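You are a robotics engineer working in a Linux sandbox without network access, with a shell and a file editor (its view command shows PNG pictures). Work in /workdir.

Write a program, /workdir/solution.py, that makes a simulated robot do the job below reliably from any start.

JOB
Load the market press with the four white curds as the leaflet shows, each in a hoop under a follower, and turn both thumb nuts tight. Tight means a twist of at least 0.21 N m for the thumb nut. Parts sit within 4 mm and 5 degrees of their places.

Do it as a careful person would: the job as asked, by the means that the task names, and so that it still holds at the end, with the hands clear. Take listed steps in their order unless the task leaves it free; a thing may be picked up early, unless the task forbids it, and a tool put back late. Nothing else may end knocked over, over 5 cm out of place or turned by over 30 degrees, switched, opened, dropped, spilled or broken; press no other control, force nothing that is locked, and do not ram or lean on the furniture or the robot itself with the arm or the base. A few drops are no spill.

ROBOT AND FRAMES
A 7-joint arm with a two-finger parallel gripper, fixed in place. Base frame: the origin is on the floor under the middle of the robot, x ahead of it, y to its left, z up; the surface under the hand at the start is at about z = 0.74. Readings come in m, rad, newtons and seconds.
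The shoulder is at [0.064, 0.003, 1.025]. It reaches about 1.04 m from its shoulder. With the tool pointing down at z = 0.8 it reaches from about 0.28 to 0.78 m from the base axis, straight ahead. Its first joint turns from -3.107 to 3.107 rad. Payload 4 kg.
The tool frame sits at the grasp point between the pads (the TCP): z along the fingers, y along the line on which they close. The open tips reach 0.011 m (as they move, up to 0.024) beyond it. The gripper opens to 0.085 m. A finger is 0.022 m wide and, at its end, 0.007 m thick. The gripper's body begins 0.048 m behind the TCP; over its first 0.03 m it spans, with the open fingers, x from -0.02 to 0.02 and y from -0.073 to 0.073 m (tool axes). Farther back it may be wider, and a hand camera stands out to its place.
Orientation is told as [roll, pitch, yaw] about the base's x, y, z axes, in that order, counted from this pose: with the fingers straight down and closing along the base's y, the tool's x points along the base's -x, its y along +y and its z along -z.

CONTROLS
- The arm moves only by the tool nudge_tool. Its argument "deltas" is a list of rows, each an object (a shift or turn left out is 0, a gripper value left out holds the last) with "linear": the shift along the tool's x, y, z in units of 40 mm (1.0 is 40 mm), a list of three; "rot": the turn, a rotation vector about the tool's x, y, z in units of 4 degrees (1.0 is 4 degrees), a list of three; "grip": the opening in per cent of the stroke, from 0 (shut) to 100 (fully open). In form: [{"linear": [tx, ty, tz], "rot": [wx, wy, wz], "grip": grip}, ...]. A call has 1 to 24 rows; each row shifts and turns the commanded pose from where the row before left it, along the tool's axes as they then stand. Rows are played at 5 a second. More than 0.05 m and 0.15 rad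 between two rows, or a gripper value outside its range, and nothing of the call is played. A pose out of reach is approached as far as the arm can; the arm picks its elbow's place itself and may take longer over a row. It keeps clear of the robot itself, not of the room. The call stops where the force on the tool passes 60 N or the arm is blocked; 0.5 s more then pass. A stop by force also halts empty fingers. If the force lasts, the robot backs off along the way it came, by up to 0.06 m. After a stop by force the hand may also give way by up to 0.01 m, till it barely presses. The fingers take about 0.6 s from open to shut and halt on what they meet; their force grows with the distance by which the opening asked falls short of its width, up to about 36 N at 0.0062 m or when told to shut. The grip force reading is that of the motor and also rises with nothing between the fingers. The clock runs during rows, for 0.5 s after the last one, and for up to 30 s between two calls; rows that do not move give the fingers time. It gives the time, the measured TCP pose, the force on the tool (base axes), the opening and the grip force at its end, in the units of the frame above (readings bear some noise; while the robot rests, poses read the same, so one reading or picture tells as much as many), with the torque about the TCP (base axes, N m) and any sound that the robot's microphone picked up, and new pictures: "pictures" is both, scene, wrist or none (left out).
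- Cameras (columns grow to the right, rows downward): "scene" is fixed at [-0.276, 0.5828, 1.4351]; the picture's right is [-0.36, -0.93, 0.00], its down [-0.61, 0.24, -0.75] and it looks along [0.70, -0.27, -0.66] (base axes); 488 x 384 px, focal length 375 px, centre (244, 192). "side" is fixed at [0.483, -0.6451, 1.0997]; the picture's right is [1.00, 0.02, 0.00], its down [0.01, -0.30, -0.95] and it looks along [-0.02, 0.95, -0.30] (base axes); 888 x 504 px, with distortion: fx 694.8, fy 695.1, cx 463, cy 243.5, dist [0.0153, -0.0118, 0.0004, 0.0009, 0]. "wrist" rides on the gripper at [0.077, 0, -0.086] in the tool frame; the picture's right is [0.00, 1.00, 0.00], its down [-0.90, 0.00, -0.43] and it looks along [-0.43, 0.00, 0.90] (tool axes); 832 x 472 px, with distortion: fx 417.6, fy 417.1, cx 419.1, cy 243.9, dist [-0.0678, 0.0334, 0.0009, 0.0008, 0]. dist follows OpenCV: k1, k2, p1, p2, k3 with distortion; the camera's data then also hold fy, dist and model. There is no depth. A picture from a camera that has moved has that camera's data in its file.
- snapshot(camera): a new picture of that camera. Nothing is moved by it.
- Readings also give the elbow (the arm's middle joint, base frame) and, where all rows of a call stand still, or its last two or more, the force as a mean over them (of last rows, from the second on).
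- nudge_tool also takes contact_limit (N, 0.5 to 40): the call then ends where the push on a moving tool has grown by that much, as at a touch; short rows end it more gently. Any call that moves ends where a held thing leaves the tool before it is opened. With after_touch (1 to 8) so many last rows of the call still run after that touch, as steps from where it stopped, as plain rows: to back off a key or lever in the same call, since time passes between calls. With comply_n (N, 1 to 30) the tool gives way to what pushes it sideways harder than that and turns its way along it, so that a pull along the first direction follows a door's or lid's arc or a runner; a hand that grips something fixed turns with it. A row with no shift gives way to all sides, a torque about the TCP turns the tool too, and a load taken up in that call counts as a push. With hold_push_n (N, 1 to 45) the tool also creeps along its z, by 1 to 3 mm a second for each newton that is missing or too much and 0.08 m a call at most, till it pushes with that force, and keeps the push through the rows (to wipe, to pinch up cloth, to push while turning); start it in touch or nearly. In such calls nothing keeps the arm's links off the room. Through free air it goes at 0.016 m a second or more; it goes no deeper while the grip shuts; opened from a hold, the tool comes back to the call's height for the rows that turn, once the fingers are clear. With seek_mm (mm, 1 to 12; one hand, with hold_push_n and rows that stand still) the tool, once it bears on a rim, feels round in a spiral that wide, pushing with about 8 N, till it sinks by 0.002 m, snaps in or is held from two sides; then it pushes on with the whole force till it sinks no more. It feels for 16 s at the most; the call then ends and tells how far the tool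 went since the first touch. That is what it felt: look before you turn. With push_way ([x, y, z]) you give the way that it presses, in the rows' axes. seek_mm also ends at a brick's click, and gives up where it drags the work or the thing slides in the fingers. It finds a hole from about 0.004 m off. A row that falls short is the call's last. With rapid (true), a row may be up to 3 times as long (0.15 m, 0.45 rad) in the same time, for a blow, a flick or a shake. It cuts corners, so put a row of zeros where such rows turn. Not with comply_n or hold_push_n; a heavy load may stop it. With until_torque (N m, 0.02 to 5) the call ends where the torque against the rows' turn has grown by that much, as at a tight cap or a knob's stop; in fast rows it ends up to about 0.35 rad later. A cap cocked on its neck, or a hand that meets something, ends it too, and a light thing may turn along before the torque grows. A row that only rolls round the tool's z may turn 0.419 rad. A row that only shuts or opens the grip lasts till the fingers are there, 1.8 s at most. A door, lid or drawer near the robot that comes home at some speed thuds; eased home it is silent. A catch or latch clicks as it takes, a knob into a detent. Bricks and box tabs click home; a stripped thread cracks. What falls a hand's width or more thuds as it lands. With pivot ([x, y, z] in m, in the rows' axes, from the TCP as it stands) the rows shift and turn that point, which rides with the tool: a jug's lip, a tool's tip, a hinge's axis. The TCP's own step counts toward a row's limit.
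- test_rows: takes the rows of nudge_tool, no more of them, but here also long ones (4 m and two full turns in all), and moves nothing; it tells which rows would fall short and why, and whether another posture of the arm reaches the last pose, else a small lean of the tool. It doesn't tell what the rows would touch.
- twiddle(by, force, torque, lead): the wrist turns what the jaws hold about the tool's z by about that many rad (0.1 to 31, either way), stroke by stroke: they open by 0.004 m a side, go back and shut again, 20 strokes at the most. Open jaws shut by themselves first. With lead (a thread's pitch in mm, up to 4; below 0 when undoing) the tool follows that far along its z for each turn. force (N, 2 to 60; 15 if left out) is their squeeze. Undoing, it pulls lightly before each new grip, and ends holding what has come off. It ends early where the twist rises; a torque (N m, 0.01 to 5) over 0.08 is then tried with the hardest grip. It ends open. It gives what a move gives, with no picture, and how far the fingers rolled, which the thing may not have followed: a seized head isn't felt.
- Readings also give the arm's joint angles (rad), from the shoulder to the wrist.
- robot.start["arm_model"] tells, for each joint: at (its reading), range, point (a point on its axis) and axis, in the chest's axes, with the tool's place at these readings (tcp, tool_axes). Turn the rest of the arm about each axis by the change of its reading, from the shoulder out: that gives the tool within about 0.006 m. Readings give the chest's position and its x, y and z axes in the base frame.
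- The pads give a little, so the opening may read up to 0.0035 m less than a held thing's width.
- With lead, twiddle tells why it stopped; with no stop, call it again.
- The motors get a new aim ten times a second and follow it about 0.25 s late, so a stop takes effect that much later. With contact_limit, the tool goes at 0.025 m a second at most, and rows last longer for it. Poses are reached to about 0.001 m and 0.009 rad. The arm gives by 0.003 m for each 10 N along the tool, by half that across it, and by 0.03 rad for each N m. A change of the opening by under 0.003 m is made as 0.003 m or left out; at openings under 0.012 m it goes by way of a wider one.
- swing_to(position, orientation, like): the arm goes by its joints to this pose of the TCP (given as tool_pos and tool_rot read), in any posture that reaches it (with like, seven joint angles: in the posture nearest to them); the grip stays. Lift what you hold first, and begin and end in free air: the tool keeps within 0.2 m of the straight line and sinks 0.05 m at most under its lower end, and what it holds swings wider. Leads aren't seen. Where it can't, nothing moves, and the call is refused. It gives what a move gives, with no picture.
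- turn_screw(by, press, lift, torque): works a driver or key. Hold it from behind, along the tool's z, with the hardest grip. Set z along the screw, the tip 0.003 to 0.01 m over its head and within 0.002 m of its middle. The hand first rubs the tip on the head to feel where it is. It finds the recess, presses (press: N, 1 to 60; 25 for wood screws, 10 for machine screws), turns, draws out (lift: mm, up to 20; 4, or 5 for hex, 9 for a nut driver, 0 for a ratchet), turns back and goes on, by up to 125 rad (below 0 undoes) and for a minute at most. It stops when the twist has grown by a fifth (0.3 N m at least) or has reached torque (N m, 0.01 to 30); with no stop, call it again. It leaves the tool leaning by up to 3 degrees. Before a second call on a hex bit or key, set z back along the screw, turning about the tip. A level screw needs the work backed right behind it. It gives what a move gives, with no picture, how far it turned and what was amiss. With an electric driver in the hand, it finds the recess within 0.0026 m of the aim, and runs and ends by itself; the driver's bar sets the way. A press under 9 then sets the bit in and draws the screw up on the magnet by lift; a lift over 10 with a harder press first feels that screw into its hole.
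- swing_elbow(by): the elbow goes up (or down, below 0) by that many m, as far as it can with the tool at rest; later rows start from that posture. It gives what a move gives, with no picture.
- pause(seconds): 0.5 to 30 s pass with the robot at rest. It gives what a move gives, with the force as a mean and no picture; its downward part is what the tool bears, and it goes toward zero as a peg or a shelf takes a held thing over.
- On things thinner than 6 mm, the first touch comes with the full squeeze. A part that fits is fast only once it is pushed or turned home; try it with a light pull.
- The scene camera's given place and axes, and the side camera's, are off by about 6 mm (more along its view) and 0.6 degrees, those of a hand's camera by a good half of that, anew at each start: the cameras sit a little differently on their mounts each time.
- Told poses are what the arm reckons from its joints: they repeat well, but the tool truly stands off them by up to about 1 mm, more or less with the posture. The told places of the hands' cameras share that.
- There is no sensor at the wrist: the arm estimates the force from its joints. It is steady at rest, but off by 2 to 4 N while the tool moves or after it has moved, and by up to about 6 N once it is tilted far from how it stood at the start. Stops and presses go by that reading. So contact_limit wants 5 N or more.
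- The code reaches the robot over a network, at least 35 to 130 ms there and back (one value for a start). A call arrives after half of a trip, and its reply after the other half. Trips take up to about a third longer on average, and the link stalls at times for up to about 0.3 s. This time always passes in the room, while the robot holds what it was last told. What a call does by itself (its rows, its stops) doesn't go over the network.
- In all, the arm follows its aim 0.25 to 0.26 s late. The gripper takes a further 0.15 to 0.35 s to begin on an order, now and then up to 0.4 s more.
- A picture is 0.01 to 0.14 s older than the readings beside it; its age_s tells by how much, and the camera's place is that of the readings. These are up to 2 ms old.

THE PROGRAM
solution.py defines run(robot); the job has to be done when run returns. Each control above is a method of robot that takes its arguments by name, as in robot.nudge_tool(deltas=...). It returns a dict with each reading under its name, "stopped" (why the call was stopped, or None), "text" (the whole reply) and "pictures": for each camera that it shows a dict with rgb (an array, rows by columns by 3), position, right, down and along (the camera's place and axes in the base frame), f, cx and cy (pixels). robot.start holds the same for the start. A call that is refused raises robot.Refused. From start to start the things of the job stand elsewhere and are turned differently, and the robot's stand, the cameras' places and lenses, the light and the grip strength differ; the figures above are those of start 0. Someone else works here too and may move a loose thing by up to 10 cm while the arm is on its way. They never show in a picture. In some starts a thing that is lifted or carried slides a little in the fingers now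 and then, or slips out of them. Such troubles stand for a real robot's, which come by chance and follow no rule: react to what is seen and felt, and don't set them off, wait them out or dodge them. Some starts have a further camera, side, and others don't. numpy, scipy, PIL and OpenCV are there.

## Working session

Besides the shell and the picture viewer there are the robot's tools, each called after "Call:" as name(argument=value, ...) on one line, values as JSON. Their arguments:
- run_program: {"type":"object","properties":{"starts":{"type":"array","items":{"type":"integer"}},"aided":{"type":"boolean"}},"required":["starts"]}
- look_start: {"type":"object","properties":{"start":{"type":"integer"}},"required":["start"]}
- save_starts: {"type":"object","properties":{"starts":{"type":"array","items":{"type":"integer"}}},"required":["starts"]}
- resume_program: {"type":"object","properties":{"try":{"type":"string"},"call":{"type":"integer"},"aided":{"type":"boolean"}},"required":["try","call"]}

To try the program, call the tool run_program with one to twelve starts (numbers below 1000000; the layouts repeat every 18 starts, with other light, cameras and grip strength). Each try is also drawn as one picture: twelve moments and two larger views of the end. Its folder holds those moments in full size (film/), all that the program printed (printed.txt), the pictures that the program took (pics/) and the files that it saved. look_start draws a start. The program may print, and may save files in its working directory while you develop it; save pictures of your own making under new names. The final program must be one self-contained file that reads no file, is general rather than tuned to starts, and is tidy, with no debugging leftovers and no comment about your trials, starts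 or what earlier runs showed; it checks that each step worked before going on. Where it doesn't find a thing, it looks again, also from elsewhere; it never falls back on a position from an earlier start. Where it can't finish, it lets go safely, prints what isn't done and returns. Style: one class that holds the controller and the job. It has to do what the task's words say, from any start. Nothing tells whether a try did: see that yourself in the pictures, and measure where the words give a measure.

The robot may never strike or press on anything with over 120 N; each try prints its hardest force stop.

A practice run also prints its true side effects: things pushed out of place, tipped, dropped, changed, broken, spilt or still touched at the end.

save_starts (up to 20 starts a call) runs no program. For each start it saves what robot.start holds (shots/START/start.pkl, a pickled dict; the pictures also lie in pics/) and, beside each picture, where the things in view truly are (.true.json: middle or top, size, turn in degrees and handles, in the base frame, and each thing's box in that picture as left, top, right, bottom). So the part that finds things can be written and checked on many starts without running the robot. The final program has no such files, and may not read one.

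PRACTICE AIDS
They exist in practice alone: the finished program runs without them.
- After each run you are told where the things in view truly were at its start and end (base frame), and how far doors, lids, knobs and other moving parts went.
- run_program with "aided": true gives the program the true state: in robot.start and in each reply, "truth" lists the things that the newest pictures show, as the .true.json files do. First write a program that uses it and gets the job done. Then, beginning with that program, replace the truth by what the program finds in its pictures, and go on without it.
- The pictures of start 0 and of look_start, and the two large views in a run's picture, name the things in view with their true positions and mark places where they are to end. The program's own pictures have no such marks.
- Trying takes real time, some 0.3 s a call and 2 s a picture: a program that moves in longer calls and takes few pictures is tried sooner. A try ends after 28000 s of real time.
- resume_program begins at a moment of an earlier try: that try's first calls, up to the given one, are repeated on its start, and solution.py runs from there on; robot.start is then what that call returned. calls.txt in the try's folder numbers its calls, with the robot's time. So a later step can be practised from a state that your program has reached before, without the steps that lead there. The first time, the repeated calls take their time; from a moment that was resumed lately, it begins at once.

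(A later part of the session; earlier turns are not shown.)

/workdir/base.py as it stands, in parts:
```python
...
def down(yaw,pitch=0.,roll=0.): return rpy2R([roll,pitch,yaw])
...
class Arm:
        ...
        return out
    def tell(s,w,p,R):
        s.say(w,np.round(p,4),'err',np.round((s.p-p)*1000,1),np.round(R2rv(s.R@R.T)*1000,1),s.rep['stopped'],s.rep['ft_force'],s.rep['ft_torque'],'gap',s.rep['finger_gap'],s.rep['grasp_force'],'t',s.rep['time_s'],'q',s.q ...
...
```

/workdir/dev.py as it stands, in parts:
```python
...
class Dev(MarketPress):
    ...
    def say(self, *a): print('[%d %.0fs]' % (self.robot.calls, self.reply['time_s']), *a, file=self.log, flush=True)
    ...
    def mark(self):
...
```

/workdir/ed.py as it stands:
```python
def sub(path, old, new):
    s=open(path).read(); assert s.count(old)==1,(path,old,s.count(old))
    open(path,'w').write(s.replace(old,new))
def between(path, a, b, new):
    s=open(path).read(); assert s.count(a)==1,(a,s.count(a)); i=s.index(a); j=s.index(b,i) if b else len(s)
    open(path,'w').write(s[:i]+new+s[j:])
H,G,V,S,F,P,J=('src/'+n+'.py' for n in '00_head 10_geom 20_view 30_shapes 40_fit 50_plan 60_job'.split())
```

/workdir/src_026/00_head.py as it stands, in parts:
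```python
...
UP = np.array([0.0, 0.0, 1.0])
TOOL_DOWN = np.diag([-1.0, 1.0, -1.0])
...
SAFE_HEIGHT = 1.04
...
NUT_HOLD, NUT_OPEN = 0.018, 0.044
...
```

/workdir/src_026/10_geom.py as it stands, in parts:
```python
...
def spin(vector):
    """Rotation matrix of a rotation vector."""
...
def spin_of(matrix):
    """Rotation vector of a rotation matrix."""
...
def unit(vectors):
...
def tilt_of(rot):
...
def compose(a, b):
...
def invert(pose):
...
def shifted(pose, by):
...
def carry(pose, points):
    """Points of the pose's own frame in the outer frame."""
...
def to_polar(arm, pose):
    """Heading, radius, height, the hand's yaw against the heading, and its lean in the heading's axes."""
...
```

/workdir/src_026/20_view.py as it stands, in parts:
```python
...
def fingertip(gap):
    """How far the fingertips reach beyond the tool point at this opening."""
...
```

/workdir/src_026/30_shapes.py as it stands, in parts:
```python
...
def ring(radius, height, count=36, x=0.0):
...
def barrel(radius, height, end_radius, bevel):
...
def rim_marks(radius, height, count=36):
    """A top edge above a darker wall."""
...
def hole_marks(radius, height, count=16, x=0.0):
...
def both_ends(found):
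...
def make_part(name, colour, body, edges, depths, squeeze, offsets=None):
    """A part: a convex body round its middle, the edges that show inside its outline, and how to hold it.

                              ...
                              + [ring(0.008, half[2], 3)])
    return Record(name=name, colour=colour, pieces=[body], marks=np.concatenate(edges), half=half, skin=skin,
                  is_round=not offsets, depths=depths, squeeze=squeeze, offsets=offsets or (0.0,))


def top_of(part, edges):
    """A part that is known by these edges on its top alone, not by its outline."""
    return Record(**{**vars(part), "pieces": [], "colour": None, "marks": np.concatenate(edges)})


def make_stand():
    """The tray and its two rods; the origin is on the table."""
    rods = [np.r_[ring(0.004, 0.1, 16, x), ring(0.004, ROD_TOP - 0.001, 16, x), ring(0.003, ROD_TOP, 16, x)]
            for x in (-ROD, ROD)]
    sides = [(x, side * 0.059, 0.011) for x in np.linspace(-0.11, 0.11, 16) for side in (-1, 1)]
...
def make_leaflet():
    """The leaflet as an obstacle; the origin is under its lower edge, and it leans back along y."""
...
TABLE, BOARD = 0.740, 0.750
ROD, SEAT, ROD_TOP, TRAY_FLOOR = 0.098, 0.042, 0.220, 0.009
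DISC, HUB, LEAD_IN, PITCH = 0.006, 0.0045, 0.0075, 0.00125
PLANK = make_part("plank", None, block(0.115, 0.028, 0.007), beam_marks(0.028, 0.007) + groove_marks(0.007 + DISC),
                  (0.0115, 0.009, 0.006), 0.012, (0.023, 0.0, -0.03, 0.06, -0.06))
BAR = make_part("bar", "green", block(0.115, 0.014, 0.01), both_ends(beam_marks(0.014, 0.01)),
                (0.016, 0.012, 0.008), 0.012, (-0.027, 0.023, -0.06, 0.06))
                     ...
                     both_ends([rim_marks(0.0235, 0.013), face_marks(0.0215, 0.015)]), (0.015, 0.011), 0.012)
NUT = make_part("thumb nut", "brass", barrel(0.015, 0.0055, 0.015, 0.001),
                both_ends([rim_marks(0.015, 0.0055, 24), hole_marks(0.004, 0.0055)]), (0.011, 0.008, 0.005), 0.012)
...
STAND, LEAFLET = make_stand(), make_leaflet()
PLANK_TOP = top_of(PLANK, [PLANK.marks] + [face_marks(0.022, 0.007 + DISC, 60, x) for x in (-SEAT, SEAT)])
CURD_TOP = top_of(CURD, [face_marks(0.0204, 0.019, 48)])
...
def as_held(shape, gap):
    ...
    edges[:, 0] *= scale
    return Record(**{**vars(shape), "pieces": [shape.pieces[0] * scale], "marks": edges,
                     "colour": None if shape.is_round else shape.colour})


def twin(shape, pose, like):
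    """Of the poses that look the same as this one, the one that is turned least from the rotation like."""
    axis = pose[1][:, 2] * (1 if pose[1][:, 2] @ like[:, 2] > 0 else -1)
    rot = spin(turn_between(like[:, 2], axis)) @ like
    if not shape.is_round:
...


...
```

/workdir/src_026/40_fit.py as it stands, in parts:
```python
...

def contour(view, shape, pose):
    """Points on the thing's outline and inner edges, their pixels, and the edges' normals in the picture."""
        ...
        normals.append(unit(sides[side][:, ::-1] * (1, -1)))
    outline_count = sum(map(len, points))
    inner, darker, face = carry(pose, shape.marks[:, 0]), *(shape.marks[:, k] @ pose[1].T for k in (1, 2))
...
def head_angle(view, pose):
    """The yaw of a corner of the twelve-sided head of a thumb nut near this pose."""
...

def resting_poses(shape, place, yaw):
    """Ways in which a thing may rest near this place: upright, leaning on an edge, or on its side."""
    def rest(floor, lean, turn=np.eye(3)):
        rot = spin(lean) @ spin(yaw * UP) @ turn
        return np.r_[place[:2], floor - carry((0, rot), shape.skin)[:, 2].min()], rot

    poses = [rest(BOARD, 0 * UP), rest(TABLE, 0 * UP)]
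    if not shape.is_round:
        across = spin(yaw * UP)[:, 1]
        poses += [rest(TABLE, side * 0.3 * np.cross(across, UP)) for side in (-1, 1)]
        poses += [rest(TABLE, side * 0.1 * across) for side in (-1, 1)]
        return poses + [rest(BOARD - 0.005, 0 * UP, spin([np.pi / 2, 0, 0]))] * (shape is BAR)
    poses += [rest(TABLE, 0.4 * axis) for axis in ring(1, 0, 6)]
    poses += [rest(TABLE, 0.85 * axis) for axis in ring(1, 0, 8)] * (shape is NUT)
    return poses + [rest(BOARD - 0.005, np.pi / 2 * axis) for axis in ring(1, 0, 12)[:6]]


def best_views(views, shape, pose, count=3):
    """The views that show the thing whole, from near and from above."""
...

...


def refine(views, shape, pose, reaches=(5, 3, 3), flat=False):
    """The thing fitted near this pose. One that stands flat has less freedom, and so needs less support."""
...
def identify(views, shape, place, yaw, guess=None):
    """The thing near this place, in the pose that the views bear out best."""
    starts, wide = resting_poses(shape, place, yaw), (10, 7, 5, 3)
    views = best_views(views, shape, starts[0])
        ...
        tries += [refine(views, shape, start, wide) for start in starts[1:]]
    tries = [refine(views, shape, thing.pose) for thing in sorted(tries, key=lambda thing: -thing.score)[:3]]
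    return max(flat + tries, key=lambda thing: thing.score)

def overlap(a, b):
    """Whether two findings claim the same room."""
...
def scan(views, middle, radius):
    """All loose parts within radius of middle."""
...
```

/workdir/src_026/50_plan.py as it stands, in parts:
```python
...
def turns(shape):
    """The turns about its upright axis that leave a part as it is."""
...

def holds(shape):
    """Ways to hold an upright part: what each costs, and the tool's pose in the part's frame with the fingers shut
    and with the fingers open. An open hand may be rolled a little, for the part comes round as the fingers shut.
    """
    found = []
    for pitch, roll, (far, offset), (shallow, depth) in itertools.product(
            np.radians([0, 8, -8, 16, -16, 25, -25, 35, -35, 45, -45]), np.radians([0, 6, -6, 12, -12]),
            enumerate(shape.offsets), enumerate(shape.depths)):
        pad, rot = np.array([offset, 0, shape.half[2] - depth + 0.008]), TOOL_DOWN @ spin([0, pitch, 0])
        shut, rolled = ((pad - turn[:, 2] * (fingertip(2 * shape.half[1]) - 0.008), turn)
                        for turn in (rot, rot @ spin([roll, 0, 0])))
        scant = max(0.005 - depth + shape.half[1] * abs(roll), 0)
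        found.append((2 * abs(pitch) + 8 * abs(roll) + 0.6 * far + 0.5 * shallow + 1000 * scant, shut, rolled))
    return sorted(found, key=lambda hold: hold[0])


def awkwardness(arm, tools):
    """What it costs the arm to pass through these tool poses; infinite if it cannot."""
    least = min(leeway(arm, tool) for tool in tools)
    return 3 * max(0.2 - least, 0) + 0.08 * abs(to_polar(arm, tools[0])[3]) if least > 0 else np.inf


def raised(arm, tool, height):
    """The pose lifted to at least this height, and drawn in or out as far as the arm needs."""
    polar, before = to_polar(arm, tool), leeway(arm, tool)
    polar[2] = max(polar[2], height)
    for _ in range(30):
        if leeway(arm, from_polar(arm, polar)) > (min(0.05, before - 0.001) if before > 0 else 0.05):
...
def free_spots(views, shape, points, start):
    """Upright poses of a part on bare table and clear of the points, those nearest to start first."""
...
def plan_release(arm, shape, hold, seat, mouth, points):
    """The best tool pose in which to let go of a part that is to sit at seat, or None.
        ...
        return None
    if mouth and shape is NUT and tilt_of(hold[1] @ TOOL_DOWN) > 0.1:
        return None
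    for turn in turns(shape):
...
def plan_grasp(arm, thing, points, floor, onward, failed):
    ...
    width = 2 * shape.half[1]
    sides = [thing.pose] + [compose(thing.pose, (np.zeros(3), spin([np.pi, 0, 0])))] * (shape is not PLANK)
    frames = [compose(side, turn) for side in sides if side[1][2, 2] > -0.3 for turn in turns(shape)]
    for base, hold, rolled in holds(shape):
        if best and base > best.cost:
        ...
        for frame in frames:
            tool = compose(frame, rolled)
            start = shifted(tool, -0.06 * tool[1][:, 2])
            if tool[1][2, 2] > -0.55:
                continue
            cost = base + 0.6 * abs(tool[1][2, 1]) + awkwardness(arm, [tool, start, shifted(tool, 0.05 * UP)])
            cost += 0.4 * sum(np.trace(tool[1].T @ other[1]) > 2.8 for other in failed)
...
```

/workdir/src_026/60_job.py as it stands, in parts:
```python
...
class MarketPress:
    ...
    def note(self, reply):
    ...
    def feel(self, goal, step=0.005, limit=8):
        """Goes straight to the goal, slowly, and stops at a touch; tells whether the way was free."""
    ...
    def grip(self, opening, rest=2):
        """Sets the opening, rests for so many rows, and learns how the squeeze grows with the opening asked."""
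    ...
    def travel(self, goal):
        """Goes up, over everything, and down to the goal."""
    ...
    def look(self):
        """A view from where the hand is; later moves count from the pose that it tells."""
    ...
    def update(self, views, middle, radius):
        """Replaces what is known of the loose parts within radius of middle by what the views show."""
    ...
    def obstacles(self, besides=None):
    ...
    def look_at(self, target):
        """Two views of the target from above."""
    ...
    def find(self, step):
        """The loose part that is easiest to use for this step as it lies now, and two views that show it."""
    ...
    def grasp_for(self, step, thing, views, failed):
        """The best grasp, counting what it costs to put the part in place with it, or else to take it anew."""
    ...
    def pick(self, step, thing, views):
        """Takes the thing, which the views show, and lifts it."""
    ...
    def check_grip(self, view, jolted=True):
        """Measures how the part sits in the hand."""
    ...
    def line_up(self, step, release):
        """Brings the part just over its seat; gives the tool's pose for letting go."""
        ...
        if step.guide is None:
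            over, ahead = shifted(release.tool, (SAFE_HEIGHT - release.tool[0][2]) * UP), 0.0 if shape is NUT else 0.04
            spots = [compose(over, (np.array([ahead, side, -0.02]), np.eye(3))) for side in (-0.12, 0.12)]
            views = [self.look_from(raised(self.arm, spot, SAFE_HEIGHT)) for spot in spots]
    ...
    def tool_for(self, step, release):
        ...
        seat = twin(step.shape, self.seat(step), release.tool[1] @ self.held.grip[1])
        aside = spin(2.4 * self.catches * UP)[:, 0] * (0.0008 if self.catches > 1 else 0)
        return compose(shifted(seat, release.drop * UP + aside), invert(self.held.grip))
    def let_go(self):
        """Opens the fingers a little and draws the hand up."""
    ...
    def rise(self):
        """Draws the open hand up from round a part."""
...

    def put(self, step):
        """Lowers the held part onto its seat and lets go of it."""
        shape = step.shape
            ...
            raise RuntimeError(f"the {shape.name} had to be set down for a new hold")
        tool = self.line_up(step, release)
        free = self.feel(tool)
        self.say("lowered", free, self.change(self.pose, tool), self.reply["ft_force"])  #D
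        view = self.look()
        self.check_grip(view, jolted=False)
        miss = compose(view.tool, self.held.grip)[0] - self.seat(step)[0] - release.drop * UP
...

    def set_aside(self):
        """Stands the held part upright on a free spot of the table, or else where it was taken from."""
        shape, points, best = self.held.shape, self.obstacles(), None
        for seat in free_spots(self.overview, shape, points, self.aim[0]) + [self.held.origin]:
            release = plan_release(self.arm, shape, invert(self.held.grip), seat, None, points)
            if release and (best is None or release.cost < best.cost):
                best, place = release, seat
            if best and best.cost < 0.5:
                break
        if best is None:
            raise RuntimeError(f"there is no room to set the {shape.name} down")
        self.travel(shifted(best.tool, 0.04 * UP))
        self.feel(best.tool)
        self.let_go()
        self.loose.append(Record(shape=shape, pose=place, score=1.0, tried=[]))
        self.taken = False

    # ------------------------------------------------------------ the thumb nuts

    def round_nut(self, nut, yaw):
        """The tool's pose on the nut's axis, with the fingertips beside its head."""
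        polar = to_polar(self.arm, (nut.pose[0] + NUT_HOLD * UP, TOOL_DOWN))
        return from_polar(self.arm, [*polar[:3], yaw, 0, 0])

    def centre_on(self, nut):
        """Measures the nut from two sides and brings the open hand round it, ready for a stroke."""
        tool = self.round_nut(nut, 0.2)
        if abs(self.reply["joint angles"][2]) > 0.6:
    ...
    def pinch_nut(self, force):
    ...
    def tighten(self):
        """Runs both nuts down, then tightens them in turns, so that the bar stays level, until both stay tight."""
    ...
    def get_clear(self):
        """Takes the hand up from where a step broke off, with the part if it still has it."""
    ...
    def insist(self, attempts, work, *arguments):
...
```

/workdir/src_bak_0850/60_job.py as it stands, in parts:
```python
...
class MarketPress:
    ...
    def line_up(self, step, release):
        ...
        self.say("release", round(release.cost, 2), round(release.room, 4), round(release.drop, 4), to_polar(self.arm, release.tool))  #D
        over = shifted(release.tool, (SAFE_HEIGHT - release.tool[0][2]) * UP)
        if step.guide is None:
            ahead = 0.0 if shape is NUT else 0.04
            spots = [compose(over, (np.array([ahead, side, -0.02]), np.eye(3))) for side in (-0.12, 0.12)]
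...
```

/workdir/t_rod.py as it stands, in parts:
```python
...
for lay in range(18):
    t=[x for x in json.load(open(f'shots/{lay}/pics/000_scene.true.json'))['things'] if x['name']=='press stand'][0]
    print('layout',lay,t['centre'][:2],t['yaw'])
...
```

```bash
cd /workdir; python3 - <<'E'
from ed import *
# ---- shapes
sub(S,'''    return Record(name=name, colour=colour, pieces=[body], marks=np.concatenate(edges), half=half, skin=skin,
                  is_round=not offsets, depths=depths, squeeze=squeeze, offsets=offsets or (0.0,))
''','''    return Record(name=name, colour=colour, pieces=[body], marks=np.concatenate(edges), half=half, skin=skin,
                  is_round=not offsets, depths=depths, squeeze=squeeze, offsets=offsets or (0.0,))


def make_nut():
    """The thumb nut; the origin is the middle of its head, and the hub is underneath."""
    edges = both_ends([rim_marks(0.015, 0.0055, 24)]) + [hole_marks(0.004, 0.0055)]
    edges += [mark * (1, -1, -1) for mark in (rim_marks(0.0085, 0.0055 + HUB, 16), hole_marks(0.004, 0.0055 + HUB))]
    nut = make_part("thumb nut", "brass", barrel(0.015, 0.0055, 0.015, 0.001), edges, (0.011, 0.008, 0.004), 0.012)
    nut.pieces.append(np.r_[ring(0.0085, -0.0055), ring(0.0085, -0.0055 - HUB)])
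    nut.skin = np.r_[nut.skin, ring(0.0085, -0.0055 - HUB, 8)]
    return nut
''')
between(S,'NUT = make_part("thumb nut"','PLANK_TOP =','''NUT, STAND, LEAFLET = make_nut(), make_stand(), make_leaflet()
''')
sub(S,'''"pieces": [shape.pieces[0] * scale]''','''"pieces": [piece * scale for piece in shape.pieces]''')
sub(S,'''def twin(shape, pose, like):
    """Of the poses that look the same as this one, the one that is turned least from the rotation like."""
    axis = pose[1][:, 2] * (1 if pose[1][:, 2] @ like[:, 2] > 0 else -1)
''','''def reversible(shape):
    """Whether the part is the same upside down."""
    return shape.name in ("hoop", "curd", "follower", "bar")


def twin(shape, pose, like):
    """Of the poses that look the same as this one, the one that is turned least from the rotation like."""
    axis = pose[1][:, 2] * (-1 if reversible(shape) and pose[1][:, 2] @ like[:, 2] < 0 else 1)
''')
# ---- fit
between(F,'def contour(','    outline_count =','''def silhouette(view, corner_points, count):
    """Evenly spaced points on the outline of a convex piece, where they show, and the outline's normals there."""
    local = (corner_points - view.pose[0]) @ view.pose[1]
    flat = local[:, :2] / np.maximum(local[:, 2:], 0.01)
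    order = cv2.convexHull(flat.astype(np.float32), returnPoints=False)[:, 0]
    order = np.r_[order, order[0]]
    sides = np.diff(flat[order], axis=0)
    run = np.r_[0, np.cumsum(np.linalg.norm(sides, axis=1))]
    spots = np.linspace(0, run[-1], count + 1)[:-1]
    side = np.searchsorted(run, spots, side="right") - 1
    share = ((spots - run[side]) / (run[side + 1] - run[side]))[:, None]
    points, shown = (ends[order[side]] * (1 - share) + ends[order[side + 1]] * share for ends in (corner_points, flat))
    return Record(points=points, shown=shown, normals=unit(sides[side][:, ::-1] * (1, -1)))


def contour(view, shape, pose):
    """Points on the thing's outline and inner edges, their pixels, and the edges' normals in the picture."""
    rims = [silhouette(view, carry(pose, piece), 60 if shape.is_round else 110) for piece in shape.pieces]
    points, normals = [], []
    for rim in rims:
        outside = np.ones(len(rim.points), bool)
        for other in rims:
            if other is not rim:
                outside &= ((rim.shown[:, None] - other.shown) * other.normals).sum(axis=2).max(axis=1) > 0
        points.append(rim.points[outside])
        normals.append(rim.normals[outside])
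''')
between(F,'def resting_poses(','def best_views','''def resting_poses(shape, place, yaw):
    """Ways in which a thing may rest near this place: flat ones, and ones on an edge or on its side."""
    def rest(floor, lean, turn=np.eye(3)):
        rot = spin(lean) @ spin(yaw * UP) @ turn
        return np.r_[place[:2], floor - carry((0, rot), shape.skin)[:, 2].min()], rot

    flat = [rest(floor, 0 * UP, spin([turn, 0, 0])) for turn in [0] + [np.pi] * (shape is NUT) for floor in (BOARD, TABLE)]
    if not shape.is_round:
        across = spin(yaw * UP)[:, 1]
        odd = [rest(TABLE, side * 0.3 * np.cross(across, UP)) for side in (-1, 1)]
        odd += [rest(TABLE, side * 0.1 * across) for side in (-1, 1)]
        return flat, odd + [rest(BOARD - 0.005, 0 * UP, spin([np.pi / 2, 0, 0]))] * (shape is BAR)
    odd = [rest(TABLE, 0.4 * axis) for axis in ring(1, 0, 6)]
    odd += [rest(TABLE, lean * axis) for lean in (0.85, 2.7) for axis in ring(1, 0, 8)] * (shape is NUT)
    return flat, odd + [rest(BOARD - 0.005, np.pi / 2 * axis) for axis in ring(1, 0, 12)[:12 if shape is NUT else 6]]


''')
between(F,'    starts, wide = resting_poses','    tries = [refine(views, shape, thing.pose) for','''    (level, odd), wide = resting_poses(shape, place, yaw), (10, 7, 5, 3)
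    views = best_views(views, shape, level[0])
    if not views:
        return Record(shape=shape, pose=level[0], score=0.0, tried=[])
    flat = [refine(views, shape, start, (14,) + wide + (3,), flat=True) for start in level]
    tries = [refine(views, shape, guess or level[0], wide)]
    if max(thing.score for thing in flat + tries) < 0.9:
        tries += [refine(views, shape, start, wide) for start in level[1:] + odd]
''')
# ---- plan
between(P,'def holds(','def awkwardness','''def holds(shape):
    """Ways to hold a part: what each costs, and the tool's pose in the part's frame with the fingers shut and open.

    An open hand may be rolled a little, for the part comes round as the fingers shut. The steep pitches are for
    round parts that have fallen over; beyond a right angle the fingers come from the part's underside.
    """
    steep = [60, 75, 90] * shape.is_round + [135, 150] * (shape is NUT)
    pitches = [0] + [side * pitch for pitch in [8, 16, 25, 35, 45] + steep for side in (1, -1)]
    found = []
    for pitch, roll, (far, offset), (shallow, depth) in itertools.product(
            np.radians(pitches), np.radians([0, 6, -6, 12, -12]), enumerate(shape.offsets), enumerate(shape.depths)):
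        pad = np.array([offset, 0, (shape.half[2] - depth + 0.008) * (1 if abs(pitch) < 2 else -1)])
        rot = TOOL_DOWN @ spin([0, pitch, 0])
        shut, rolled = ((pad - turn[:, 2] * (fingertip(2 * shape.half[1]) - 0.008), turn)
                        for turn in (rot, rot @ spin([roll, 0, 0])))
        scant = max(0.004 - depth + shape.half[1] * abs(roll), 0)
        found.append((2 * abs(pitch) + 8 * abs(roll) + 0.6 * far + 0.5 * shallow + 1000 * scant, shut, rolled))
    return sorted(found, key=lambda hold: hold[0])


def tipped(shape, hold, lean):
    """The hold as it is when hand and part lean by so much, the hand toward upright and the part on its edge."""
    rot = spin(lean * unit(np.cross(hold[1][:, 2], -UP)))
    return compose(((shape.skin[:, 2].min() - (shape.skin @ rot[2]).min()) * UP, rot), hold)


''')
sub(P,'''    if mouth and shape is NUT and tilt_of(hold[1] @ TOOL_DOWN) > 0.1:
''','''    if tilt_of(hold[1] @ TOOL_DOWN) > (0.97 if mouth is None else 0.1 if shape is NUT else 0.85):
''')
sub(P,'''    sides = [thing.pose] + [compose(thing.pose, (np.zeros(3), spin([np.pi, 0, 0])))] * (shape is not PLANK)
    frames = [compose(side, turn) for side in sides if side[1][2, 2] > -0.3 for turn in turns(shape)]
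''','''    sides = [thing.pose] + [compose(thing.pose, (np.zeros(3), spin([np.pi, 0, 0])))] * reversible(shape)
    frames = [compose(side, turn) for side in sides if shape is NUT or side[1][2, 2] > -0.3 for turn in turns(shape)]
''')
sub(P,'''            tool = compose(frame, rolled)
            start = shifted(tool, -0.06 * tool[1][:, 2])
            if tool[1][2, 2] > -0.55:
                continue
''','''            tool = compose(frame, rolled)
            if tool[1][2, 2] > -0.55:
                continue
            start = shifted(tool, -0.06 * tool[1][:, 2])
''')
# ---- job
between(J,'    def set_aside(','    # ------------------------------------------------------------ the thumb nuts','''    def set_aside(self):
        """Sets the held part down on a free spot of the table, or else where it was taken from.

        It is set as nearly upright as the hand can; from a small lean it rights itself.
        """
        shape, points, hold = self.held.shape, self.obstacles(), invert(self.held.grip)
        spots = free_spots(self.overview, shape, points, self.aim[0])
        choices = [(tipped(shape, hold, lean), spots) for lean in np.radians([0, 15, 30, 60, 90][:5 if shape.is_round else 1])]
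        for hold, seats in choices + [(hold, [self.held.origin])]:
            best = None
            for seat in seats:
                release = plan_release(self.arm, shape, hold, seat, None, points)
                if release and (best is None or release.cost < best.cost):
                    best, place = release, seat
                if best and best.cost < 0.5:
                    break
            if best:
                self.say("aside", place[0], to_polar(self.arm, best.tool), np.degrees(tilt_of(best.tool[1] @ self.held.grip[1])))  #D
                self.travel(shifted(best.tool, 0.04 * UP))
                self.feel(best.tool)
                self.let_go()
                self.loose.append(Record(shape=shape, pose=place, score=1.0, tried=[]))
                self.taken = False
                return
        raise RuntimeError(f"there is no room to set the {shape.name} down")

''')
sub(J,'''        tool = self.line_up(step, release)
        free = self.feel(tool)
''','''        tool = self.line_up(step, release)
        if not shape.is_round:
            self.thread()
        free = self.feel(tool)
''')
sub(J,'''    def put(self, step):
''','''    def thread(self):
        """Lowers a plank or the bar just past the tips of the rods, and sees that both holes have taken them."""
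        shape = self.held.shape
        self.feel(shifted(self.aim, -0.017 * UP))
        view = self.look()
        self.check_grip(view)
        holes = carry(compose(view.tool, self.held.grip), np.array([(x, 0, -shape.half[2]) for x in (-ROD, ROD)]))
        self.say("thread", (holes[:, 2] - TABLE - ROD_TOP) * 1000)  #D
        if holes[:, 2].max() > TABLE + ROD_TOP - 0.004:
            self.catches += 1
            raise RuntimeError(f"the {shape.name} caught on the tip of a rod")

    def put(self, step):
''')
sub(J,'''            over, ahead = shifted(release.tool, (SAFE_HEIGHT - release.tool[0][2]) * UP), 0.0 if shape is NUT else 0.04
''','''            over = shifted(release.tool, (SAFE_HEIGHT - release.tool[0][2]) * UP)
            ahead = 0.0 if shape is NUT else 0.04 - 0.05 * (self.catches % 3)
''')
sub(J,'(0.0008 if self.catches > 1 else 0)','(0.001 if self.catches > 1 else 0)')
E
grep -n "0.005 - depth\|depths" src_026/50_plan.py | head; cat > t_q.py <<'E'
from t_job import *
import time
j=job_at('026_start68',260,over=True)
j.loose=[]
for k,z,rots in ((1,.768,[[np.pi/2,0,0]]),(3,.763,[[np.pi/2,0,0]]),(5,.7635,[[np.pi/2,0,0]]),(16,.7638,[[np.pi/2,0,0]]),(16,.7555,[[np.pi,0,0]]),(14,.764,[[np.pi/2,0,0]])):
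  step=j.steps[k]
  keep=j.built; j.built=keep[:k]
  if k<10: z+=0.01
  for yaw in (0,1.6,3.2,4.8):
    t=Record(shape=step.shape,pose=(np.array([.397,.383,z]),spin(yaw*UP)@spin(rots[0])),tried=[],score=1)
    t0=time.time(); g=j.grasp_for(step,t,j.overview,[])
    print(step.shape.name,yaw,round(time.time()-t0,1), g and (round(g.cost,2),g.opening,np.round(to_polar(j.arm,g.tool),2),np.round(g.hold[0],4),np.round(spin_of(TOOL_DOWN@g.hold[1]),2)))
    if g:
        j.held=Record(shape=step.shape,grip=invert(g.hold),origin=t.pose); j.aim=g.tool
        j.travel=j.feel=j.let_go=lambda *a:None
        t0=time.time(); j.set_aside(); j.loose=[]; print('   ',round(time.time()-t0,1))
  j.built=keep
E
sed -i "s/or 'self.say(\"stray\"' in l/or 'self.say(\"stray\"' in l or 'self.say(\"aside\"' in l/" t_job.py; python3 t_q.py
```

```text
50:            enumerate(shape.offsets), enumerate(shape.depths)):
54:        scant = max(0.005 - depth + shape.half[1] * abs(roll), 0)
hoop 0 0.4 (np.float64(2.48), np.float64(0.08000000000000002), array([ 0.82,  0.5 ,  0.79,  0.6 ,  0.74, -0.4 ]), array([-0.01,  0.  ,  0.02]), array([ 0.  , -0.79,  0.  ]))
aside [0.58 0.05 0.77] [ 0.11  0.52  0.79  1.46 -0.78  0.09] 0.0
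    0.1
hoop 1.6 0.1 (np.float64(1.99), np.float64(0.08000000000000002), array([ 0.88,  0.5 ,  0.79, -0.7 , -0.78, -0.32]), array([-0.01,  0.  ,  0.02]), array([ 0.  , -0.79,  0.  ]))
aside [0.58 0.05 0.77] [ 0.11  0.52  0.79  1.46 -0.78  0.09] 0.0
    0.1
hoop 3.2 0.1 (np.float64(2.13), np.float64(0.08000000000000002), array([ 0.82,  0.5 ,  0.79,  0.66,  0.77, -0.35]), array([-0.01,  0.  ,  0.02]), array([ 0.  , -0.79,  0.  ]))
aside [0.58 0.05 0.77] [ 0.11  0.52  0.79  1.46 -0.78  0.09] 0.0
    0.1
hoop 4.8 0.1 (np.float64(2.2), np.float64(0.08000000000000002), array([ 0.88,  0.5 ,  0.79, -0.64, -0.76, -0.37]), array([-0.01,  0.  ,  0.02]), array([ 0.  , -0.79,  0.  ]))
aside [0.58 0.05 0.77] [ 0.11  0.52  0.79  1.46 -0.78  0.09] 0.0
    0.1
curd 0 0.5 (np.float64(3.77), np.float64(0.07), array([ 0.87,  0.52,  0.78,  0.67, -0.7 ,  0.44]), array([0.01, 0.  , 0.02]), array([0.  , 0.79, 0.  ]))
aside [0.54 0.17 0.76] [ 0.36  0.51  0.78 -1.58 -0.79  0.01] 0.0
    0.1
curd 1.6 0.2 (np.float64(2.84), np.float64(0.07), array([ 0.88,  0.5 ,  0.78, -0.82, -0.76, -0.33]), array([-0.01,  0.  ,  0.02]), array([ 0.  , -0.79,  0.  ]))
aside [0.54 0.17 0.76] [ 0.36  0.51  0.78  1.04 -0.68  0.4 ] 1.2074182697257333e-06
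    0.1
curd 3.2 0.3 (np.float64(2.99), np.float64(0.07), array([ 0.82,  0.5 ,  0.78,  0.78,  0.75, -0.36]), array([-0.01,  0.  ,  0.02]), array([ 0.  , -0.79,  0.  ]))
aside [0.54 0.17 0.76] [ 0.36  0.51  0.78  1.04 -0.68  0.4 ] 1.2074182697257333e-06
    0.1
curd 4.8 0.3 (np.float64(3.06), np.float64(0.07), array([ 0.88,  0.5 ,  0.78, -0.76, -0.74, -0.38]), array([-0.01,  0.  ,  0.02]), array([ 0.  , -0.79,  0.  ]))
aside [0.54 0.17 0.76] [ 0.36  0.51  0.78  1.04 -0.68  0.4 ] 1.2074182697257333e-06
    0.1
follower 0 0.4 (np.float64(3.78), np.float64(0.07100000000000001), array([ 0.88,  0.52,  0.78,  0.67, -0.7 ,  0.45]), array([0.01, 0.  , 0.02]), array([0.  , 0.79, 0.  ]))
aside [0.54 0.17 0.76] [ 0.36  0.51  0.77 -1.58 -0.79  0.01] 0.0
    0.1
follower 1.6 0.1 (np.float64(2.0), np.float64(0.07100000000000001), array([ 0.88,  0.5 ,  0.78, -0.7 , -0.78, -0.32]), array([-0.01,  0.  ,  0.02]), array([ 0.  , -0.79,  0.  ]))
aside [0.54 0.17 0.76] [ 0.36  0.51  0.77  1.04 -0.68  0.4 ] 1.2074182697257333e-06
    0.1
follower 3.2 0.3 (np.float64(2.99), np.float64(0.07100000000000001), array([ 0.82,  0.5 ,  0.78,  0.78,  0.75, -0.36]), array([-0.01,  0.  ,  0.02]), array([ 0.  , -0.79,  0.  ]))
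aside [0.54 0.17 0.76] [ 0.36  0.51  0.77  1.04 -0.68  0.4 ] 1.2074182697257333e-06
    0.1
follower 4.8 0.1 (np.float64(2.21), np.float64(0.07100000000000001), array([ 0.88,  0.5 ,  0.78, -0.64, -0.76, -0.37]), array([-0.01,  0.  ,  0.02]), array([ 0.  , -0.79,  0.  ]))
aside [0.54 0.17 0.76] [ 0.36  0.51  0.77  1.04 -0.68  0.4 ] 1.2074182697257333e-06
    0.1
thumb nut 0 0.6 (np.float64(6.68), np.float64(0.054000000000000006), array([ 0.84,  0.51,  0.78,  0.73,  0.17, -0.2 ]), array([-0.02,  0.  ,  0.01]), array([ 0.  , -1.31,  0.  ]))
aside [0.53 0.17 0.75] [ 0.36  0.51  0.77  0.86 -0.59  0.51] 29.99999999999998
    0.2
thumb nut 1.6 0.5 (np.float64(6.68), np.float64(0.054000000000000006), array([ 0.84,  0.51,  0.78, -0.81,  0.19,  0.18]), array([0.02, 0.  , 0.01]), array([0.  , 1.31, 0.  ]))
aside [0.53 0.17 0.75] [ 0.37  0.5   0.77 -1.59 -0.79  0.01] 29.99999999999998
    0.1
thumb nut 3.2 0.5 (np.float64(6.68), np.float64(0.054000000000000006), array([ 0.86,  0.51,  0.78,  0.77, -0.18,  0.19]), array([0.02, 0.  , 0.01]), array([0.  , 1.31, 0.  ]))
aside [0.53 0.17 0.75] [ 0.37  0.5   0.77 -1.59 -0.79  0.01] 29.99999999999998
    0.1
thumb nut 4.8 0.6 (np.float64(6.68), np.float64(0.054000000000000006), array([ 0.86,  0.51,  0.78, -0.77, -0.18, -0.19]), array([-0.02,  0.  ,  0.01]), array([ 0.  , -1.31,  0.  ]))
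aside [0.53 0.17 0.75] [ 0.36  0.51  0.77  0.86 -0.59  0.51] 29.99999999999998
    0.2
thumb nut 0 0.8 (np.float64(9.81), np.float64(0.054000000000000006), array([ 0.83,  0.51,  0.78, -1.18,  0.73,  0.3 ]), array([ 0.01,  0.  , -0.02]), array([0.  , 2.36, 0.  ]))
aside [0.53 0.17 0.75] [ 0.39  0.5   0.77 -1.61 -0.78  0.03] 90.0
    0.2
thumb nut 1.6 0.8 (np.float64(9.8), np.float64(0.054000000000000006), array([ 0.87,  0.52,  0.78,  1.08, -0.69,  0.37]), array([ 0.01,  0.  , -0.02]), array([0.  , 2.36, 0.  ]))
aside [0.53 0.17 0.75] [ 0.39  0.5   0.77 -1.61 -0.78  0.03] 90.0
    0.2
thumb nut 3.2 0.8 (np.float64(9.8), np.float64(0.054000000000000006), array([ 0.87,  0.52,  0.78,  1.11, -0.7 ,  0.35]), array([ 0.01,  0.  , -0.02]), array([0.  , 2.36, 0.  ]))
aside [0.53 0.17 0.75] [ 0.39  0.5   0.77 -1.61 -0.78  0.03] 90.0
    0.2
thumb nut 4.8 0.8 (np.float64(9.8), np.float64(0.054000000000000006), array([ 0.83,  0.52,  0.78, -1.09,  0.7 ,  0.36]), array([ 0.01,  0.  , -0.02]), array([0.  , 2.36, 0.  ]))
aside [0.53 0.17 0.75] [ 0.39  0.5   0.77 -1.61 -0.78  0.03] 90.0
    0.2
bar 0 0.1 None
bar 1.6 0.1 None
bar 3.2 0.1 None
bar 4.8 0.1 None
```

```bash
cd /workdir; cat > t_ln.py <<'E'
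from tv import *
import re
run='026_start68'
pairs=[]
for n in range(240,280):
    try: v=pic(run,n)
    except Exception: break
    if 'look_at' in v.who and 'look_from' not in v.who[-3:]: pairs.append(n)
print(pairs); ims=[]
for n in pairs[:7]:
    V=[pic(run,n),pic(run,n+1)]
    t0=time.time(); f=[t for t in scan(V,np.array([.397,.383,.764]),0.15) if t.shape is NUT]
    for t in f:
        print(n,t.pose[0]*1000,t.pose[1][:,2],round(t.score,2),round(time.time()-t0,1))
        if np.linalg.norm(t.pose[0]-[.397,.383,.764])<0.02:
            fl=refine(V,NUT,compose(t.pose,(np.zeros(3),spin([np.pi,0,0]))))
            print('   flipped',fl.pose[0]*1000,round(fl.score,2))
            if len(ims)<6: ims+=[draw(v,[(NUT,t.pose)],5,170) for v in V]
cv2.imwrite('v/a.png',grid(ims,3))
E
python3 t_ln.py
cat > t_un.py <<'E'
from tv import *
import re
for run in sorted(glob.glob('runs/026_start*')):
    run=run[5:]; L=open(f'runs/{run}/log.txt').read().splitlines()
    for i,l in enumerate(L):
        if '] grasp thumb' in l:
            ns=[int(m.split()[-1]) for m in L[:i] if '] pic ' in m][-2:]
            V=[pic(run,n) for n in ns]; W=pic(run,ns[1]+1)
            nuts=[t for t in W.loose if t.shape is NUT]
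            t=min(nuts,key=lambda t:np.linalg.norm(t.pose[0]-W.tool[0]))
            out=[]
            for views in (V,[W]+V):
                s=identify(views,NUT,t.pose[0],0.0)
                lv,_=resting_poses(NUT,t.pose[0],0.0)
                fl=[round(refine(best_views(views,NUT,lv[0]),NUT,p,(14,10,7,5,3,3),flat=True).score,2) for p in lv]
                out.append('%s tilt %.0f %.2f %s'%(np.round(s.pose[0]*1000),np.degrees(tilt_of(s.pose[1])),s.score,[float(x) for x in fl]))
            print(run,ns[0],' | '.join(out))
E
python3 t_un.py
```

```text
[245, 258, 260, 262, 264, 266, 268, 270, 272, 274, 276]
245 [403.74 454.18 760.12] [0. 0. 1.] 0.91 1.1
245 [397.78 383.4  764.35] [ 0.06 -1.   -0.05] 0.73 1.1
   flipped [397.98 385.83 766.75] 0.64
258 [397.05 383.46 765.52] [-0.06 -1.   -0.03] 0.86 1.5
   flipped [397.   383.38 763.66] 0.63
260 [397.65 383.32 765.39] [-0.09 -1.   -0.03] 0.84 1.0
   flipped [397.07 383.18 762.98] 0.63
262 [397.76 383.26 764.92] [-0.03 -1.   -0.03] 0.87 0.9
   flipped [397.07 383.16 762.83] 0.63
264 [397.78 383.03 765.44] [ 0.07 -1.    0.06] 0.86 0.9
   flipped [397.38 383.34 763.48] 0.63
266 [398.08 383.11 765.63] [ 0.08 -0.99  0.06] 0.84 0.9
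   flipped [397.77 383.31 763.38] 0.62
268 [397.33 383.21 765.05] [-0.05 -1.   -0.02] 0.86 1.1
   flipped [397.14 383.56 763.76] 0.64
026_start33 211 [125. 545. 760.] tilt 0 0.88 [0.88, 0.58, 0.63, 0.49] | [126. 545. 760.] tilt 0 0.91 [0.91, 0.49, 0.72, 0.4]
026_start33 224 [ 94. 621. 753.] tilt 43 0.86 [0.49, 0.68, 0.56, 0.57] | [ 94. 621. 754.] tilt 43 0.88 [0.43, 0.56, 0.47, 0.45]
026_start35 232 [139. 647. 760.] tilt 0 0.90 [0.9, 0.59, 0.63, 0.52] | [139. 647. 760.] tilt 0 0.92 [0.92, 0.46, 0.62, 0.34]
026_start35 244 [145. 649. 760.] tilt 0 0.90 [0.9, 0.61, 0.63, 0.51] | [145. 648. 760.] tilt 0 0.92 [0.92, 0.46, 0.64, 0.37]
026_start35 257 [131. 707. 760.] tilt 0 0.92 [0.92, 0.62, 0.79, 0.55] | [131. 707. 760.] tilt 0 0.94 [0.94, 0.41, 0.58, 0.43]
026_start56 223 [428. 384. 760.] tilt 0 0.91 [0.91, 0.58, 0.71, 0.48] | [428. 384. 760.] tilt 0 0.93 [0.93, 0.62, 0.66, 0.45]
026_start56 236 [381. 416. 753.] tilt 53 0.84 [0.51, 0.64, 0.53, 0.46] | [382. 416. 755.] tilt 52 0.89 [0.46, 0.57, 0.52, 0.48]
026_start56 242 [651. 293. 750.] tilt 0 0.92 [0.65, 0.92, 0.7, 0.79] | [651. 292. 750.] tilt 0 0.94 [0.55, 0.94, 0.66, 0.64]
026_start57 205 [370. 348. 760.] tilt 0 0.91 [0.91, 0.58, 0.56, 0.46] | [370. 348. 760.] tilt 0 0.93 [0.93, 0.49, 0.62, 0.4]
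026_start57 218 [370. 295. 760.] tilt 0 0.90 [0.9, 0.58, 0.59, 0.48] | [370. 295. 760.] tilt 0 0.94 [0.94, 0.46, 0.67, 0.4]
026_start57 231 [367. 294. 760.] tilt 0 0.90 [0.9, 0.57, 0.57, 0.47] | [367. 294. 760.] tilt 0 0.93 [0.93, 0.46, 0.61, 0.4]
026_start59 223 [ -0. 572. 760.] tilt 0 0.89 [0.89, 0.61, 0.64, 0.51] | [ -0. 572. 760.] tilt 0 0.93 [0.93, 0.57, 0.69, 0.47]
026_start59 236 [ 46. 545. 760.] tilt 0 0.81 [0.81, 0.55, 0.54, 0.48] | [ 46. 545. 760.] tilt 0 0.86 [0.86, 0.46, 0.63, 0.36]
026_start59 248 [ 45. 544. 760.] tilt 0 0.89 [0.89, 0.57, 0.59, 0.49] | [ 45. 544. 760.] tilt 0 0.93 [0.93, 0.52, 0.68, 0.4]
026_start62 219 [116. 490. 760.] tilt 0 0.90 [0.9, 0.55, 0.56, 0.48] | [116. 490. 760.] tilt 0 0.93 [0.93, 0.51, 0.63, 0.4]
026_start62 232 [105. 549. 760.] tilt 0 0.91 [0.91, 0.57, 0.56, 0.47] | [105. 549. 760.] tilt 0 0.93 [0.93, 0.5, 0.64, 0.41]
026_start63 208 [400. 412. 760.] tilt 0 0.87 [0.87, 0.6, 0.62, 0.54] | [400. 412. 760.] tilt 0 0.91 [0.91, 0.53, 0.7, 0.41]
026_start63 221 [329. 421. 760.] tilt 0 0.90 [0.9, 0.6, 0.64, 0.55] | [329. 421. 760.] tilt 0 0.94 [0.94, 0.57, 0.75, 0.44]
026_start66 212 [410. 243. 760.] tilt 0 0.92 [0.92, 0.55, 0.74, 0.48] | [410. 243. 760.] tilt 0 0.94 [0.94, 0.56, 0.72, 0.42]
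026_start66 225 [413. 322. 752.] tilt 22 0.95 [0.61, 0.81, 0.65, 0.62] | [413. 322. 753.] tilt 15 0.93 [0.6, 0.71, 0.68, 0.49]
026_start68 233 [398. 409. 760.] tilt 0 0.90 [0.9, 0.58, 0.6, 0.45] | [398. 409. 760.] tilt 0 0.92 [0.92, 0.47, 0.63, 0.4]
026_start68 245 [404. 454. 760.] tilt 0 0.91 [0.91, 0.56, 0.61, 0.47] | [404. 454. 760.] tilt 0 0.93 [0.93, 0.47, 0.64, 0.39]
026_start71 203 [139. 649. 760.] tilt 0 0.88 [0.88, 0.57, 0.6, 0.49] | [139. 648. 760.] tilt 0 0.92 [0.92, 0.39, 0.53, 0.36]
026_start71 216 [131. 708. 760.] tilt 0 0.88 [0.88, 0.6, 0.63, 0.54] | [131. 709. 760.] tilt 0 0.91 [0.91, 0.55, 0.75, 0.48]
026_start71 217 [131. 709. 760.] tilt 0 0.95 [0.95, 0.68, 0.82, 0.62] | [131. 709. 762.] tilt 4 0.90 [0.83, 0.53, 0.63, 0.45]
```

View /workdir/v/a.png

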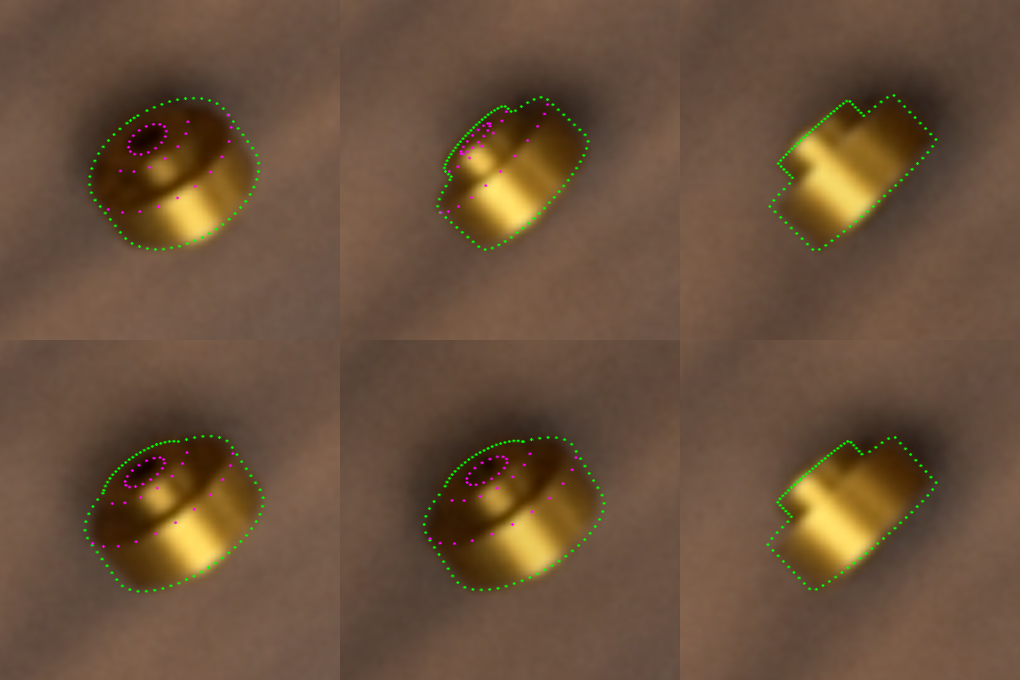

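```bash
cd /workdir; grep -n -B6 -A3 '"torque"' runs/021_start5/solution.py | cut -c1-170; grep -rh -i "mean" runs/0{0,1}*/log.txt runs/0{0,1}*/printed.txt 2>/dev/null | head -5 | cut -c1-900; grep -n "truth" e_*.py | head -5
```

```text
1412-        self.centre_on(nut)
1413-        self.say("idle", self.reply["ft_torque"])  #D
1414-        self.pinch_nut(FIRM)
1415-        angles = [head_angle(self.look(), nut.pose)]
1416-        while len(angles) < 6:
1417-            self.roll(np.pi / 4)
1418:            self.say("torque", self.reply["ft_torque"][2], self.gap, self.reply["grasp_force"])  #D
1419-            angles.append(head_angle(self.look(), nut.pose))
1420-            stays = np.abs(wrap(12 * np.diff(angles[-3:]))) < 12 * 0.1
1421-            self.say("turned", np.round(np.degrees(-np.diff(angles)[-1]) % 30, 1), self.reply["ft_torque"][2], self.reply["text"].split("chest axes")[-1].splitlines(
mean force: [-0.37, 0.22, 2.16]
mean force: [-0.65, 0.95, 2.68]
mean force: [-0.6, 0.54, 1.46]
mean force: [-0.53, 0.4, 0.95]
mean force: [-0.86, -0.59, 1.64]
```

```bash
cd /workdir; cat > e_27.py <<'E'
import re
START=int(re.findall(r'\d+',os.getcwd())[-1])
SPILLS={72:{15:['rim'],16:['rim','flip']},73:{1:['rim'],3:['rim'],5:['rim']},74:{15:['drop'],16:['drop']},75:{2:['rim'],4:['rim'],6:['rim']},76:{15:['rim','flip'],16:['drop']}}.get(START,{})
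def tell(job,tag):
    try:
        job.robot.snapshot(camera='scene'); T=job.robot.truth
        if isinstance(T,dict): T=T.get('things',T)
        s=next(t for t in T if t['name']=='press stand'); R=spin(np.radians(s['yaw'])*UP); out=[]
        if R[:,0]@job.stand.pose[1][:,0]<0: R=R@spin(np.pi*UP)
        for t in sorted(T,key=lambda t:(round(t['centre'][2],2),(np.subtract(t['centre'],s['centre'])@R)[0])):
            p=np.subtract(t['centre'],s['centre'])@R
            if t is not s and np.abs(p[:2]).max()<0.11: out.append('%s %.1f,%.1f,%d/%s'%(t['name'].split()[-1][:4],p[0]*1000,p[1]*1000,round(t['centre'][2]*1000),t.get('tilt')))
        job.say('TRUE',tag,s['centre'],s['yaw'],' | '.join(out))
    except Exception: job.say('TRUE failed',traceback.format_exc().splitlines()[-1],str(job.robot.truth)[:300])
def spill(job,step,how,thing=None):
    global holds
    keep=holds; pitch={'rim':45,'flip':135,'drop':0}[how]
    holds=lambda shape:[h for h in keep(shape) if abs(np.degrees(tilt_of(h[1][1]@TOOL_DOWN))-pitch)<1]
    try:
        if thing:
            job.loose,others=[thing],[t for t in job.loose if t is not thing]
            found=job.find(step); job.loose+=[t for t in others if not any(overlap(o,t) for o in job.loose)]
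        else: found=job.find(step)
        job.pick(step,*found)
    finally: holds=keep
    shape,points,hold=step.shape,job.obstacles(),invert(job.held.grip)
    hold=tipped(shape,hold,np.radians({'rim':90,'flip':180,'drop':50}[how]))
    best=None
    for seat in free_spots(job.overview,shape,points,np.array([0.5,0.1,0.75])):
        r=plan_release(job.arm,shape,hold,seat,None,points)
        if r and (best is None or r.cost<best.cost): best,place=r,seat
        if best and best.cost<0.5: break
    job.travel(shifted(best.tool,0.05*UP))
    if how!='drop': job.feel(best.tool)
    job.let_go(); job.taken=False
    thing=Record(shape=shape,pose=place,score=1.0,tried=[]); job.loose.append(thing)
    job.say('SPILLED',shape.name,how,place[0])
    job.get_clear(); job.update(job.look_at(place[0]),place[0],0.15)
    return min((t for t in job.loose if t.shape is shape),key=lambda t:np.linalg.norm(t.pose[0]-place[0]))
def breakaway(job,nut):
    job.centre_on(nut)
    def stair(n):
        out=[]
        for i in range(n):
            job.roll(np.radians(1.5)); out.append(job.reply['ft_torque'][2])
        return np.array(out)
    base=stair(12); job.pinch_nut(36); a=head_angle(job.look(),nut.pose); g=job.gap,job.reply['grasp_force']
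    t=stair(26); b=head_angle(job.look(),nut.pose)
    job.say('BREAK base %.2f'%base.mean(),'plateau %.2f'%(t[6:].mean()-base.mean()),'thirds',[round(float(x.mean()-base.mean()),2) for x in (t[:6],t[6:16],t[16:])],'turned %.1f'%(np.degrees(a-b)%30),g,job.gap,job.reply['grasp_force'],t)
    job.grip(NUT_OPEN); job.rise()
def EXPERIMENT(job):
    global FIRM
    FIRM=20.0
    job.insist(3,job.survey)
    for k,step in enumerate(job.steps):
        job.mark(); thing=None
        if k==16 and SPILLS.get(15): pass
        for how in SPILLS.get(k,[]):
            try: thing=spill(job,step,how,thing)
            except Exception:
                job.say('SPILL FAILED',traceback.format_exc()); job.insist(3,job.withdraw); job.taken=False; break
        job.insist(10,job.build,step)
    job.mark(); tell(job,'built')
    say=job.say
    def spy(*a):
        say(*a)
        if a[0]=='turned': tell(job,'step')
    job.say=spy
    down=job.run_down
    def run_down(nut): down(nut); tell(job,'down')
    job.run_down=run_down
    job.tighten(); job.mark(); tell(job,'tight')
    job.robot.pause(seconds=20); job.note(job.robot.pause(seconds=20)); tell(job,'wait40')
    for nut in job.built[-2:][::-1]: breakaway(job,nut); tell(job,'break')
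    if not SPILLS: job.robot.pause(seconds=20); job.note(job.robot.pause(seconds=20)); tell(job,'wait40')
    job.get_clear()
E
python3 - <<'E'
from t_job import *
exec(open('e_27.py').read().split('def tell')[0].replace('START=int','START=0#'))
j=job_at('026_start68',230,over=True)
for k,pitch,lean,pose in ((15,45,90,(np.array([.398,.409,.760]),np.eye(3))),(15,135,180,(np.array([.55,.1,.755]),spin([np.pi/2,0,0]))),(15,0,50,(np.array([.398,.409,.760]),np.eye(3))),(1,45,90,(np.array([.398,.409,.777]),np.eye(3))),(3,45,90,(np.array([.398,.409,.769]),np.eye(3))),(5,45,90,(np.array([.398,.409,.765]),np.eye(3)))):
    step=j.steps[k]; keepb=j.built; j.built=keepb[:k]; j.loose=[]
    keep=holds; holds=lambda shape:[h for h in keep(shape) if abs(np.degrees(tilt_of(h[1][1]@TOOL_DOWN))-pitch)<1]
    t=Record(shape=step.shape,pose=pose,tried=[],score=1); g=j.grasp_for(step,t,j.overview,[]); holds=keep
    print(step.shape.name,pitch,g and (g.cost,g.hold[0]))
    if g:
        hold=tipped(step.shape,g.hold,np.radians(lean)); pts=j.obstacles()
        rs=[plan_release(j.arm,step.shape,hold,seat,None,pts) for seat in free_spots(j.overview,step.shape,pts,np.array([0.5,0.1,0.75]))[:5]]
        print('   ',[r and (round(r.cost,2),round(np.degrees(tilt_of(r.tool[1]@g.hold[1].T)))) for r in rs])
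    j.built=keepb
E
```

```text
thumb nut 45 (np.float64(0.0018189755720121993), array([0.  , 0.  , 0.02]))
    [(np.float64(0.0), 0), (np.float64(0.0), 0), (np.float64(0.0), 0), (np.float64(0.01), 0), (np.float64(0.04), 0)]
thumb nut 135 None
thumb nut 0 (np.float64(0.0018189755720121993), array([0.  , 0.  , 0.02]))
    [(np.float64(0.0), 0), (np.float64(0.0), 0), (np.float64(0.0), 0), (np.float64(0.01), 0), (np.float64(0.04), 0)]
hoop 45 (np.float64(0.321480420216494), array([-0.  ,  0.  ,  0.02]))
    [None, None, None, None, None]
curd 45 (np.float64(0.3434795696687662), array([-0.  ,  0.  ,  0.02]))
    [None, None, None, None, None]
follower 45 (np.float64(0.34378390535640585), array([-0.  ,  0.  ,  0.02]))
    [None, None, None, None, None]
```

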